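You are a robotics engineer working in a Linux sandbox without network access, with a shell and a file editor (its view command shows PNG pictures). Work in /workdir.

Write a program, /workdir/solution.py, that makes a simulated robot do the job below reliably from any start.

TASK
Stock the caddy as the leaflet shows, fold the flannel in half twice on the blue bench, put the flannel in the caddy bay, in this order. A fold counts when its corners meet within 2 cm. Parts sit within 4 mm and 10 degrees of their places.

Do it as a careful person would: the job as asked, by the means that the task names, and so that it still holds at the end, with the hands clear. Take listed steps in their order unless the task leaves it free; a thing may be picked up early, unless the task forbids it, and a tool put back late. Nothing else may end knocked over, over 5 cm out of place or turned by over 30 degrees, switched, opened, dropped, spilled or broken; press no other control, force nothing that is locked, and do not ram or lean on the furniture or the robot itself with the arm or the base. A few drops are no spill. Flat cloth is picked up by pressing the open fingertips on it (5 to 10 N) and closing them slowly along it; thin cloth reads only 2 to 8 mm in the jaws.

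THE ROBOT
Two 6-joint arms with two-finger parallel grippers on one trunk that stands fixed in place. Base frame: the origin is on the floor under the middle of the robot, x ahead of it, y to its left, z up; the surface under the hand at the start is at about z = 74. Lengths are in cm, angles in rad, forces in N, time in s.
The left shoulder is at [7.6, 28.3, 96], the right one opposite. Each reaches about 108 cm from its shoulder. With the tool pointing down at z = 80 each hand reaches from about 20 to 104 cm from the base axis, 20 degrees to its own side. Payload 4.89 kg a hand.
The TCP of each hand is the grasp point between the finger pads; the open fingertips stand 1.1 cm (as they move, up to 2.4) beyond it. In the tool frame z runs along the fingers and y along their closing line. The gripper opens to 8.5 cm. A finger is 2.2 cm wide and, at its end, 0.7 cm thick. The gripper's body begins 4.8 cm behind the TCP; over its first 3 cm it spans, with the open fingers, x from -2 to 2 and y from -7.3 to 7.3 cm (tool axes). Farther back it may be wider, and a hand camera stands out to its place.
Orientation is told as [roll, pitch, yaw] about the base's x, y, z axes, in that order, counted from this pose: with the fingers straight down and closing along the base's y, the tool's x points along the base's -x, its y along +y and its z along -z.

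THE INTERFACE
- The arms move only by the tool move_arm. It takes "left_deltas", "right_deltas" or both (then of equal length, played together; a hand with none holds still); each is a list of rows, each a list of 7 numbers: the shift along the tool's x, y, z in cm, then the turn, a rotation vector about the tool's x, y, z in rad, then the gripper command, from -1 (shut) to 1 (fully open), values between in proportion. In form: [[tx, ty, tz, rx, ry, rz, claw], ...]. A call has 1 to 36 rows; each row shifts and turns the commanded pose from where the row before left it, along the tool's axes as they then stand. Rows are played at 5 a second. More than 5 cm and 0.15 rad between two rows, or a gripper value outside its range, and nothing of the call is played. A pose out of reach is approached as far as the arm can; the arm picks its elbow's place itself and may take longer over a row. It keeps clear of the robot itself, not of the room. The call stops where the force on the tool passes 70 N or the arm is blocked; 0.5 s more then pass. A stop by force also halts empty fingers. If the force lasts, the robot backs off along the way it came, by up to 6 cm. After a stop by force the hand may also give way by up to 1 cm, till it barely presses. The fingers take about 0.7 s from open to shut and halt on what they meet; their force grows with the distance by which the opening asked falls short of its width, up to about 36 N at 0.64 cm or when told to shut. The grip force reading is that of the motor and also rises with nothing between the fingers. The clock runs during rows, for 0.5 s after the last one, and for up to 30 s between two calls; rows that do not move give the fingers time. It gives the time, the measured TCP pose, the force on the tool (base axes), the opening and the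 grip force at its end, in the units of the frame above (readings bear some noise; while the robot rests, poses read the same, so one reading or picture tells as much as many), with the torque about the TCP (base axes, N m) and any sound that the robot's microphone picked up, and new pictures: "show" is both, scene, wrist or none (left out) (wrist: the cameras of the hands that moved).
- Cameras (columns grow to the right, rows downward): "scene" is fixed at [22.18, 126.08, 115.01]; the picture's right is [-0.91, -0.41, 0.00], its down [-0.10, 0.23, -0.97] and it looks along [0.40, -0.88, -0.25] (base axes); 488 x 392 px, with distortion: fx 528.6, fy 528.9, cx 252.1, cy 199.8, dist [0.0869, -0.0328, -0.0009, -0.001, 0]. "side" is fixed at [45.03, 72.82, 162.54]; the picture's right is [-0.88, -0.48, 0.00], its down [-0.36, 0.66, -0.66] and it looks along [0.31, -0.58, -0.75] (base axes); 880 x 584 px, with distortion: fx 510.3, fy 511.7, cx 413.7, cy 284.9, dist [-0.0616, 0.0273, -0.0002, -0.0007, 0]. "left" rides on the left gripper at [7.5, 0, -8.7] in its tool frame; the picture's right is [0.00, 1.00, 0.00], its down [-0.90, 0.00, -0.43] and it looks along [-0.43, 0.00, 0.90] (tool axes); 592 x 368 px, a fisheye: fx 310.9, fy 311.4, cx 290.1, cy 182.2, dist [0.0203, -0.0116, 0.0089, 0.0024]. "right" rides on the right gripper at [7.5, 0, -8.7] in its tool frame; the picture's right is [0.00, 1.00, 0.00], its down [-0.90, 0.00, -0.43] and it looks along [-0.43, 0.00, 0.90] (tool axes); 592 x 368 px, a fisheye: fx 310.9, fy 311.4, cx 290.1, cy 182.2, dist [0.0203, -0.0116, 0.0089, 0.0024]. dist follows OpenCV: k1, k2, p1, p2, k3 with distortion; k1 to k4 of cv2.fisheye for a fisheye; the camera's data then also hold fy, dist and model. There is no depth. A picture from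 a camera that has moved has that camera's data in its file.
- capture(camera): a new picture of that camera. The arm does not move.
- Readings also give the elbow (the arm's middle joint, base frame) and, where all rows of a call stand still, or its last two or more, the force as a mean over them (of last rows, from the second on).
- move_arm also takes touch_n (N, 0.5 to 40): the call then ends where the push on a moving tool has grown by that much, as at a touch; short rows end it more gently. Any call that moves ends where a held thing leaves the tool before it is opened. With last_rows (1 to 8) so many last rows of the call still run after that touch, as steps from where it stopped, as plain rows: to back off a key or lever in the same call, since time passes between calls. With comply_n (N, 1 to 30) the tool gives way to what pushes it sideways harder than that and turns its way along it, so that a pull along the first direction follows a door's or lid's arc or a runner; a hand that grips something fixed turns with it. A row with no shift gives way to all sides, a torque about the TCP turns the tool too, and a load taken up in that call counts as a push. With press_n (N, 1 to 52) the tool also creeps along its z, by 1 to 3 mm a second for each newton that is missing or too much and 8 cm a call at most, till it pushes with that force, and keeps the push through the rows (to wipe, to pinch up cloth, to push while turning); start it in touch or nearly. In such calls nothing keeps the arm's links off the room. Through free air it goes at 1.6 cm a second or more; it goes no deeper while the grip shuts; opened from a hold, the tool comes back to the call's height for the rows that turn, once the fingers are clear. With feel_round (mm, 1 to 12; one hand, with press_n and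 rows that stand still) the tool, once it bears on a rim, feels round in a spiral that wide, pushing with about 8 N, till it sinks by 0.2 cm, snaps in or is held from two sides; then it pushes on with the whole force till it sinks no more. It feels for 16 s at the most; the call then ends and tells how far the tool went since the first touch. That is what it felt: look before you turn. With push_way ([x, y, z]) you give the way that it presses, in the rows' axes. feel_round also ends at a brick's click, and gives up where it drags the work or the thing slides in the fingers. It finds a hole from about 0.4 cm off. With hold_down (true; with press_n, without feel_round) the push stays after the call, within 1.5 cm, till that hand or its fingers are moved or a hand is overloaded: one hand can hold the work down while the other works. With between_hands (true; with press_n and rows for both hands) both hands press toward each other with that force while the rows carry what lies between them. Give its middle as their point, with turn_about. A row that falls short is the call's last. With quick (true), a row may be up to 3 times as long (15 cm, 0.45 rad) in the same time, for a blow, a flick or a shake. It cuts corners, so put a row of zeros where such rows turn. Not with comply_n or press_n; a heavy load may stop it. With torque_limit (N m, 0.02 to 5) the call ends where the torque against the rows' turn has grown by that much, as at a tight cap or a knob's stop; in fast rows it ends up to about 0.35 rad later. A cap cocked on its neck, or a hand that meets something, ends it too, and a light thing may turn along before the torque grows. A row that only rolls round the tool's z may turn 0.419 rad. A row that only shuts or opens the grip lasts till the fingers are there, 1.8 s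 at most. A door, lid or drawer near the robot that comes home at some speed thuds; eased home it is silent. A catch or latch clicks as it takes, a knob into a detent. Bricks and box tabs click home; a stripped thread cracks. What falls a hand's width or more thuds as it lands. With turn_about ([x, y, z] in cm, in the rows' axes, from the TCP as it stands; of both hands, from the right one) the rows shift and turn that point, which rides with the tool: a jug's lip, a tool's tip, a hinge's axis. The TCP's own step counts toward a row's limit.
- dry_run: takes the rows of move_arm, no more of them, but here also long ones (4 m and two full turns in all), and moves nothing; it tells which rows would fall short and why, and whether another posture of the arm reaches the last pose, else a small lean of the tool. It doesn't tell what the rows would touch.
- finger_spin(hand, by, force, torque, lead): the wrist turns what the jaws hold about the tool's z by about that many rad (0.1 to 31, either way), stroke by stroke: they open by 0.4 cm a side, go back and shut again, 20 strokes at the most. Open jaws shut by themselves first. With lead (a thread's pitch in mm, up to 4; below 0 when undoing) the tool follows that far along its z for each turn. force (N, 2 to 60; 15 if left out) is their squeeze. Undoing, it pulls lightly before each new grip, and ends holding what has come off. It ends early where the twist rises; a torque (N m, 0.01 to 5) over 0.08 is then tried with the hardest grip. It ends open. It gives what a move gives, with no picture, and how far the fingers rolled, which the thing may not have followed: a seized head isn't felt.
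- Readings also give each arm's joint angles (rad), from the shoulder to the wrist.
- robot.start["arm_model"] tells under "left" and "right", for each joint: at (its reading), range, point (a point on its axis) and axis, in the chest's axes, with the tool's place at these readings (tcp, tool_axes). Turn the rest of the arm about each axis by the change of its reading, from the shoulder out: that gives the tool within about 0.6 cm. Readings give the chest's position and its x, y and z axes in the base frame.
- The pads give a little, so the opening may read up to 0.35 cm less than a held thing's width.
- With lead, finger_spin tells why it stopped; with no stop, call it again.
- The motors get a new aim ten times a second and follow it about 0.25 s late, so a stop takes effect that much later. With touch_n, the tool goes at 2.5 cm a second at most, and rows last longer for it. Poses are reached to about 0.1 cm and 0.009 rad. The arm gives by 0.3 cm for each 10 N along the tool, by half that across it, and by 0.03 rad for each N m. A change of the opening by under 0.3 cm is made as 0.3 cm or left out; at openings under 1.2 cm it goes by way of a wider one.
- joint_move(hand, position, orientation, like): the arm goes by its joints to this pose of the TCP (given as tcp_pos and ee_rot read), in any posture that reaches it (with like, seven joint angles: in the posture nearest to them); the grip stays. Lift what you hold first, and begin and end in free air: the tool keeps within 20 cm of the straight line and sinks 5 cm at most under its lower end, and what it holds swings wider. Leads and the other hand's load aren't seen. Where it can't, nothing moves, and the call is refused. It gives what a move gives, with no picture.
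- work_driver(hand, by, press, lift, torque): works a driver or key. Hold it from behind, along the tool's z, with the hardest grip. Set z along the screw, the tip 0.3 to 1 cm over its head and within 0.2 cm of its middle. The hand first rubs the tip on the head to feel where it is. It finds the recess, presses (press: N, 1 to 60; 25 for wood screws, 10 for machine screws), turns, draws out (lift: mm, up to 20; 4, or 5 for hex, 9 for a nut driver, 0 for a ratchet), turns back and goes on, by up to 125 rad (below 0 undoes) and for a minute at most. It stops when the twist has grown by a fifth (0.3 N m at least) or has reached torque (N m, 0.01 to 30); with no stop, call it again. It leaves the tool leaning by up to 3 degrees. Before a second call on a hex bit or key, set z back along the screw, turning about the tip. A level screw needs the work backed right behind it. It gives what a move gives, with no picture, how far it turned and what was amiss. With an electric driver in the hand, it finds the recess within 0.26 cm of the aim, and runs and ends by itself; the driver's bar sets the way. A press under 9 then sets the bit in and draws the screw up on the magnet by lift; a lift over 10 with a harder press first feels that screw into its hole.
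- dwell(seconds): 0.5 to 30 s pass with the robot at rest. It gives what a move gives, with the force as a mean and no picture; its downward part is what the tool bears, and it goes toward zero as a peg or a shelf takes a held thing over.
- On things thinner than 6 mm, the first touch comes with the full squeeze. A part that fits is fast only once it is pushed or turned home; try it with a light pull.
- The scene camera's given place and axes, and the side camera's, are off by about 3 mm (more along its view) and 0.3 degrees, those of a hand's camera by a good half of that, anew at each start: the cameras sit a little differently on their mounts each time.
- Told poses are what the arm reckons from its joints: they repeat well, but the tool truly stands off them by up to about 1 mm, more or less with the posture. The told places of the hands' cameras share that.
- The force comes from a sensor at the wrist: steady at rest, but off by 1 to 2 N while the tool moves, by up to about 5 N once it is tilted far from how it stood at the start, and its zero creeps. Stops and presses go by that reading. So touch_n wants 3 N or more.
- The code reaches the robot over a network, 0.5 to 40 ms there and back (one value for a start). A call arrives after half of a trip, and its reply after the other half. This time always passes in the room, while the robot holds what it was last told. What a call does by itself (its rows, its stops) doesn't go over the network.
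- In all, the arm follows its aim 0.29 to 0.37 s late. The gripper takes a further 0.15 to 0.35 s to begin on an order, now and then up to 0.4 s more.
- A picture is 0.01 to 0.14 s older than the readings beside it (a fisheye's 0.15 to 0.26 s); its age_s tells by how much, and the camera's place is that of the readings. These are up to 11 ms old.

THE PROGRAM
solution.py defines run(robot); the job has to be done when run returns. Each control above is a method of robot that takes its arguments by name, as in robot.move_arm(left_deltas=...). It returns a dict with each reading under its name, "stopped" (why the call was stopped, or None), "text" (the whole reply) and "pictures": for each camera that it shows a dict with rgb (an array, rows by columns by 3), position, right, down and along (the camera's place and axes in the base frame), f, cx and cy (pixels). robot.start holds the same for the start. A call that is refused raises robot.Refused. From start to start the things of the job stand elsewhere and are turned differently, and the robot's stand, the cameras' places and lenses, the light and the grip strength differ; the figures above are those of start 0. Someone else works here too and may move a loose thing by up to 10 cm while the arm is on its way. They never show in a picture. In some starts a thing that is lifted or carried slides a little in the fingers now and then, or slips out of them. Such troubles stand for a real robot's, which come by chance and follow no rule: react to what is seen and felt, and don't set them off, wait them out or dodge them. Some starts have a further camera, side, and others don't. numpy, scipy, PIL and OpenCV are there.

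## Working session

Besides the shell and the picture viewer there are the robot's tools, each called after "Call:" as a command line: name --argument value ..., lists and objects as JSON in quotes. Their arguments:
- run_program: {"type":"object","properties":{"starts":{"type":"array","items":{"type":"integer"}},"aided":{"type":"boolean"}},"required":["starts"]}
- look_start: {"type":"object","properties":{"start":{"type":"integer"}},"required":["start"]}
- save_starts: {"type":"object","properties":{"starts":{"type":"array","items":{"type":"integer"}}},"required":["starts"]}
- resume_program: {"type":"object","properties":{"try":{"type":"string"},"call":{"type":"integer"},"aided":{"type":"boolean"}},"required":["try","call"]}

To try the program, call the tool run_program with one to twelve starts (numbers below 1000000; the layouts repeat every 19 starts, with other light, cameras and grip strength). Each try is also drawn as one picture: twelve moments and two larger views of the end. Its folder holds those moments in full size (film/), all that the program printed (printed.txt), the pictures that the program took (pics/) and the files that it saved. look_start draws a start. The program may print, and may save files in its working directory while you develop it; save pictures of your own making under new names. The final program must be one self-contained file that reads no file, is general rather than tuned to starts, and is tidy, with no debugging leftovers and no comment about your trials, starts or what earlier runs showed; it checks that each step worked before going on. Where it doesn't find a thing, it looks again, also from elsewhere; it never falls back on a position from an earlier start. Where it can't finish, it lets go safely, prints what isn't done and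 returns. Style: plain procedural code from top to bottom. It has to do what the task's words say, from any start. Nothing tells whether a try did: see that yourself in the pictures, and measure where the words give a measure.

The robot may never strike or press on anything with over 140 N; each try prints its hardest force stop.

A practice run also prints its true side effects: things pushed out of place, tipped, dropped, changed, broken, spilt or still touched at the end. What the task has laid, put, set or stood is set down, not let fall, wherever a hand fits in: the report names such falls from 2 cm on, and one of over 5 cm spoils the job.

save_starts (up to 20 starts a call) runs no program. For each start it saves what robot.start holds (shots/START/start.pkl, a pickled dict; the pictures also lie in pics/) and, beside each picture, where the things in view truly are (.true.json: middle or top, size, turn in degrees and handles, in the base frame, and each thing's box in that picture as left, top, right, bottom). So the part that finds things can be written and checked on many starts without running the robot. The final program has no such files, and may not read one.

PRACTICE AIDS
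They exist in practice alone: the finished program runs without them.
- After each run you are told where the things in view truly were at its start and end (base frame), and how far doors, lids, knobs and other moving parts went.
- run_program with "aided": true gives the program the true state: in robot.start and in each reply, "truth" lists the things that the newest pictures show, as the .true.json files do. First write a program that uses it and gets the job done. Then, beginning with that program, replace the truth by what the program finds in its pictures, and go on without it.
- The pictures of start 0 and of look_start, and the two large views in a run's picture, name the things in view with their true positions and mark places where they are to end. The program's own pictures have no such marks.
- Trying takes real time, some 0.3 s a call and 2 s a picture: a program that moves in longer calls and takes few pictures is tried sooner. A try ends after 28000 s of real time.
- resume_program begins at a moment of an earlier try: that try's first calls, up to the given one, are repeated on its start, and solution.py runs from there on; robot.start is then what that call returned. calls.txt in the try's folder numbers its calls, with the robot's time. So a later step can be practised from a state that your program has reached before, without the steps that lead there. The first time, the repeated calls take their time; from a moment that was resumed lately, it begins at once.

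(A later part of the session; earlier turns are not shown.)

```bash
cd /workdir; grep -E "FT|OVERH|CRASH" runs/048_start95/log.txt | sed -E 's/open 0.*//' | cut -c1-170 | head -90; grep "mv right" runs/048_start95/log.txt | sed -n 8,14p | sed -E 's/ypl.*F/F/; s/ M .*//'; ls runs/048_start95/pics | tr '\n' ' '
```

```text
[962|536|3] FT overview [[62.3, -4.4, 74.2], [64.1, -2.9, 76.6], [63.3, -5.0, 74.1], [62.6, -3.9, 74.1]] 
[972|540|12] FT pressed [[62.3, -4.4, 74.2], [64.2, -2.9, 76.6], [63.3, -5.0, 74.1], [62.5, -3.9, 74.1]] 
[973|542|18] FT slid [[58.6, -3.7, 74.1], [60.6, -2.2, 76.6], [59.6, -4.4, 74.1], [58.9, -3.2, 74.0]] 
[980|547|25] FT overview [[58.6, -3.7, 74.1], [60.4, -2.2, 76.6], [59.6, -4.4, 74.1], [58.9, -3.2, 74.0]] 
[980|547|25] OVERHANG 1.3600138954278234 (array([59.78,  0.  ]), -0.002890559805517928)
[988|550|37] FT wipe(0.0, 0.95) [[58.5, -3.7, 74.1], [58.6, -2.1, 75.0], [59.6, -4.4, 74.1], [58.9, -3.2, 74.0]] 
[990|552|41] FT wipe(1.25, 0.2) [[58.6, -3.7, 74.0], [58.7, -2.0, 74.1], [59.6, -4.4, 74.1], [58.9, -3.2, 73.9]] 
[991|554|45] FT wipe(1.4, -0.6) [[58.8, -3.7, 73.4], [59.0, -2.2, 73.7], [59.6, -4.4, 74.1], [59.1, -3.2, 73.5]] 
[992|556|48] FT wipe(1.4, -1.2) [[59.0, -3.7, 73.2], [59.3, -2.3, 73.5], [59.6, -4.4, 74.1], [59.2, -3.2, 73.4]] 
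[995|558|53] FT wipe(5.0, 8.0) [[58.5, -3.6, 73.7], [58.6, -1.9, 75.7], [59.6, -4.4, 74.1], [58.9, -3.2, 73.7]] 
[998|561|58] FT overview [[58.5, -3.6, 73.7], [58.6, -1.9, 75.7], [59.6, -4.4, 74.1], [58.9, -3.2, 73.7]] 
[998|561|58] OVERHANG 1.5770180017721782
[1008|565|67] FT pressed [[58.4, -3.6, 73.8], [58.7, -1.9, 75.7], [59.6, -4.4, 74.1], [58.8, -3.2, 73.8]] 
[1010|567|72] FT slid [[56.5, -3.7, 73.8], [56.8, -2.0, 75.7], [57.8, -4.5, 73.9], [57.1, -3.4, 73.6]] 
[1016|572|81] FT overview [[56.6, -3.8, 73.4], [56.6, -2.0, 75.4], [57.7, -4.5, 73.7], [57.2, -3.4, 73.3]] 
[1035|580|105] FT gripped [[57.0, -3.6, 77.6], [57.1, -2.0, 77.8], [58.0, -4.6, 76.2], [57.5, -3.3, 76.9]] 
[1040|582|122] FT raised [[72.0, -3.7, 102.5], [72.2, -2.1, 102.6], [72.4, -4.6, 100.9], [72.2, -3.3, 101.8]] 
[1046|584|139] FT hung [[93.7, -51.4, 102.8], [94.9, -50.3, 103.0], [93.4, -52.2, 101.3], [94.1, -51.1, 102.1]] 
[1052|587|167] FT laid [[79.5, -37.3, 79.4], [80.7, -36.2, 79.6], [79.4, -38.3, 77.9], [80.0, -37.1, 78.8]] 
[1054|589|174] FT opened [[79.0, -36.8, 78.9], [81.2, -36.5, 79.3], [78.9, -37.9, 77.7], [79.4, -36.7, 78.3]] 
[1057|591|183] FT stroked [[77.5, -35.3, 74.9], [79.0, -34.7, 76.1], [77.7, -36.3, 74.6], [78.0, -35.4, 74.6]] 
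[1060|594|186] FT END [[77.5, -35.3, 74.9], [79.0, -34.7, 76.1], [77.7, -36.3, 74.6], [78.0, -35.4, 74.6]] 
[984|548|30]    mv right [64.24 -3.4  80.24] err [ 0.06 -0.08 -0.04] 0.005 F [-0.4, 0.0, 2.2]
[988|549|36]    mv right [59.14 -3.33 77.27] err [-0.04 -0.01 -0.01] 0.007 F [0.2, 0.2, 1.9]
[990|551|40]    mv right [57.96 -3.3  76.53] err [0.03 0.02 0.  ] 0.006 F [-0.5, 0.1, 1.8]
[991|553|44]    mv right [57.73 -3.27 75.7 ] err [-0.05  0.05 -0.03] 0.005 F [-0.4, 0.0, 2.2]
[992|555|48]    mv right [57.77 -3.39 75.2 ] err [-0.01 -0.07  0.07] 0.004 F [-0.8, 0.2, 2.7]
[995|557|52]    mv right [54.23 -3.28 84.3 ] err [ 0.05  0.04 -0.03] 0.005 F [-0.7, 0.0, 1.5]
[998|559|56]    mv right [ 63.91 -13.53 108.46] err [-0.14 -0.06  0.06] 0.006 F [-0.5, 0.2, 1.5]
590_right.json 590_right.png 592_left.json 592_left.png 593_right.json 593_right.png 597_scene.json 597_scene.png 599_scene.json 599_scene.png 603_left.json 603_left.png 604_right.json 604_right.png 607_scene.json 607_scene.png 609_scene.json 609_scene.png 611_scene.json 611_scene.png 613_scene.json 613_scene.png 615_scene.json 615_scene.png 617_left.json 617_left.png 618_right.json 618_right.png 622_scene.json 622_scene.png 624_scene.json 624_scene.png 628_left.json 628_left.png 629_right.json 629_right.png 632_right.json 632_right.png 636_right.json 636_right.png 637_scene.json 637_scene.png 639_scene.json 639_scene.png 641_scene.json 641_scene.png 643_right.json 643_right.png 644_scene.json 644_scene.png 646_scene.json 646_scene.png 648_scene.json 648_scene.png 651_scene.json 651_scene.png 
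```

```bash
cd /workdir; python3 - <<'EOF'
from PIL import Image
d='runs/048_start95/pics/'
ims=[Image.open(d+n) for n in ('603_left.png','617_left.png','636_right.png','643_right.png')]
W=Image.new('RGB',(1184,736))
for i,im in enumerate(ims):
    if i<2: im=im.crop((220,90,516,274)).resize((592,368),Image.LANCZOS)
    W.paste(im,((i%2)*592,(i//2)*368))
W.save('v/a.png')
EOF
```

```text
(no output)
```

View /workdir/v/a.png

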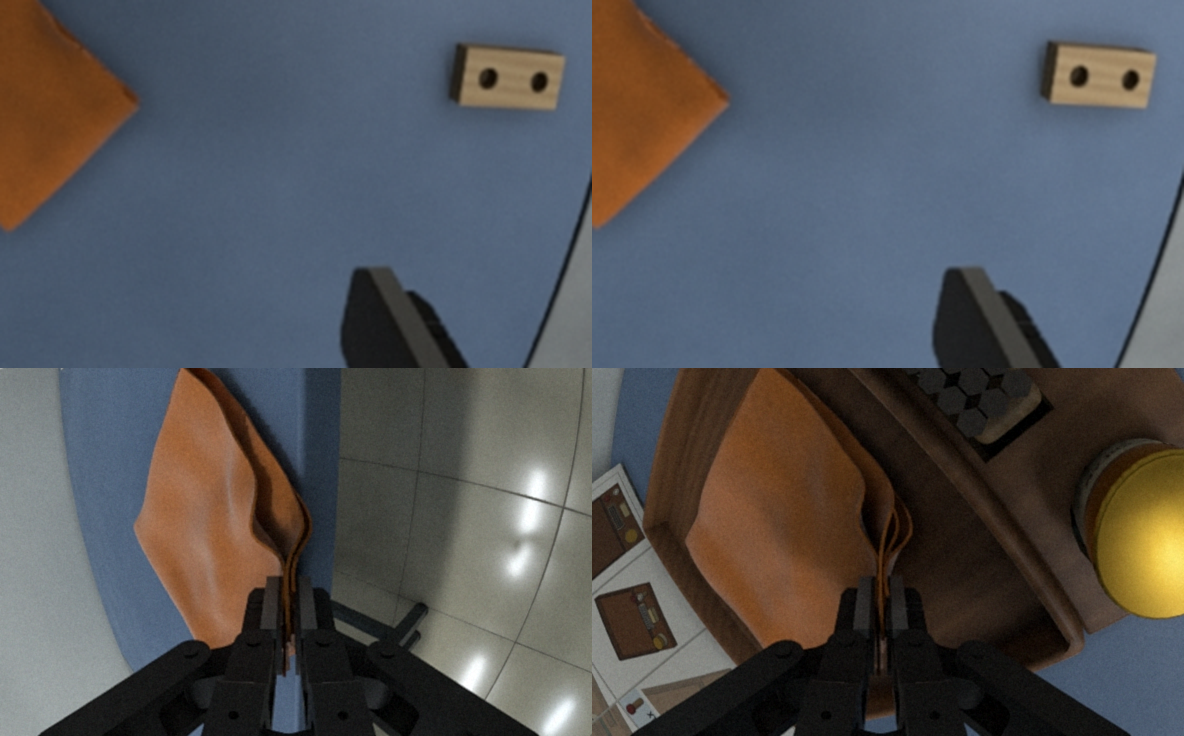

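```bash
cd /workdir; awk -F'[|]' '$2>=306 && $2<=318' runs/045_start91/log.txt | grep -vE "look|FT|edge \[" | sed -E 's/ M \[[^]]*\]//' | cut -c1-260 | tail -22; for s in 90 91 92 93 95 105; do grep -c "SHORT" runs/045_start$s/log.txt; done
```

```text
[533|307|1195]    mv left [63.91 -2.61 82.91] err [ 0.05 -0.01  0.01] 0.012 ypl [-0.61  0.01  0.03] F [-0.8, 0.0, -0.5] w 3.6 0.1   
[533|307|1195]    mv right [ 79.44 -12.61  82.82] err [-0.13  0.01 -0.08] 0.003 ypl [2.59 0.01 0.03] F [-0.3, -0.1, -0.1] w 3.6 0.1   
[533|308|1196] edge shift left -0.11 -0.05
[533|309|1198] edge shift right -0.19 -0.07
[535|310|1200]    mv left [63.79 -2.68 78.91] err [-0.01  0.01  0.01] 0.001 ypl [-0.61  0.01  0.03] F [-0.7, -0.1, 0.2] w 3.6 0.1   
[535|310|1200]    mv right [ 79.47 -12.73  78.82] err [-0.02  0.02 -0.08] 0.000 ypl [2.59 0.01 0.03] F [-0.7, 0.8, 0.4] w 3.6 0.1   
[538|311|1209]    mv left [63.8  -2.75 76.37] err [ 0.   -0.06  0.57] 0.004 ypl [-0.62  0.02  0.02] F [-0.9, -0.1, 0.7] w 3.6 0.6 stopped in row 11 (left hand): the force on the tool changed by as much as was asked; the commanded pose now l {'touch_n': 3.0} 
[540|312|1222]    mv right [ 79.53 -12.72  76.44] err [0.04 0.03 0.64] 0.002 ypl [2.59 0.01 0.03] F [-0.9, 0.4, 1.8] w 3.6 0.0 stopped in row 11 (right hand): the force on the tool changed by as much as was asked; the commanded pose now  {'touch_n': 3.0} 
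[548|313|1268]    mv left [63.9  -2.79 77.15] err [ 0.1  -0.04  0.77] 0.005 ypl [-0.62  0.02  0.02] F [0.6, 0.4, 6.5] w 0.23 38.6  {'press_n': 7.0} 
[548|313|1268]    mv right [ 79.48 -12.77  76.57] err [-0.05 -0.05  0.13] 0.007 ypl [2.6  0.02 0.02] F [-1.7, -1.5, 7.2] w 0.17 4.0  {'press_n': 7.0} 
[548|313|1268] PINCH left [63.95 -2.74] 3.6 h -0.02 w 0.23 38.6 ypl [-0.62  0.02  0.02]
[548|313|1268] PINCH right [ 79.53 -12.71] 3.6 h 0.04 w 0.17 4.0 ypl [2.6  0.02 0.02]
[548|313|1268] place [81.35  0.07] over edge 33.1 3.0999999999999996
[550|314|1278]    mv left [64.1  -0.69 82.52] err [ 15.38  -9.92 -28.98] 1.000 ypl [-0.57 -0.01  0.  ] F [-0.8, -0.6, -1.3] w 0.17 38.9 stopped in row 4 (right hand): the held thing left the tool; the commanded pose is now the measured one  
[550|314|1278]    mv right [ 79.73 -10.74  82.67] err [ 30.96  -1.48 -28.83] 1.000 ypl [ 2.57 -0.   -0.  ] F [-1.3, 0.2, -0.6] w 0.07 0.1 stopped in row 4 (right hand): the held thing left the tool; the commanded pose is now the measured one  
[550|314|1278] TROUBLE an arm was stopped while it carried the flannel
[550|315|1279] place [86.45  0.08] over edge 33.1 -2.0
[557|316|1332]    mv left [ 48.71   9.27 111.5 ] err [-0.01 -0.01  0.  ] 0.002 ypl [-1.52  0.   -0.  ] F [-0.9, -0.1, -0.6] w 0.17 38.9   
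[557|316|1332]    mv right [ 48.77  -9.34 111.52] err [ 0.   -0.03  0.02] 0.005 ypl [ 1.55 -0.   -0.  ] F [-0.6, 0.2, 0.6] w 0.07 0.1   
[564|318|1381]    mv left [86.88  9.67 77.52] err [-0.   -0.01 -0.02] 0.005 ypl [-1.52 -0.2  -0.13] F [-1.1, -0.5, -0.8] w 0.17 38.6   
[564|318|1381]    mv right [86.93 -9.46 77.46] err [-0.    0.05 -0.08] 0.006 ypl [ 1.55 -0.2   0.13] F [-1.3, 1.0, -0.1] w 0.07 0.0   
[564|318|1381] TURNED near True None
0
0
0
0
0
0
```

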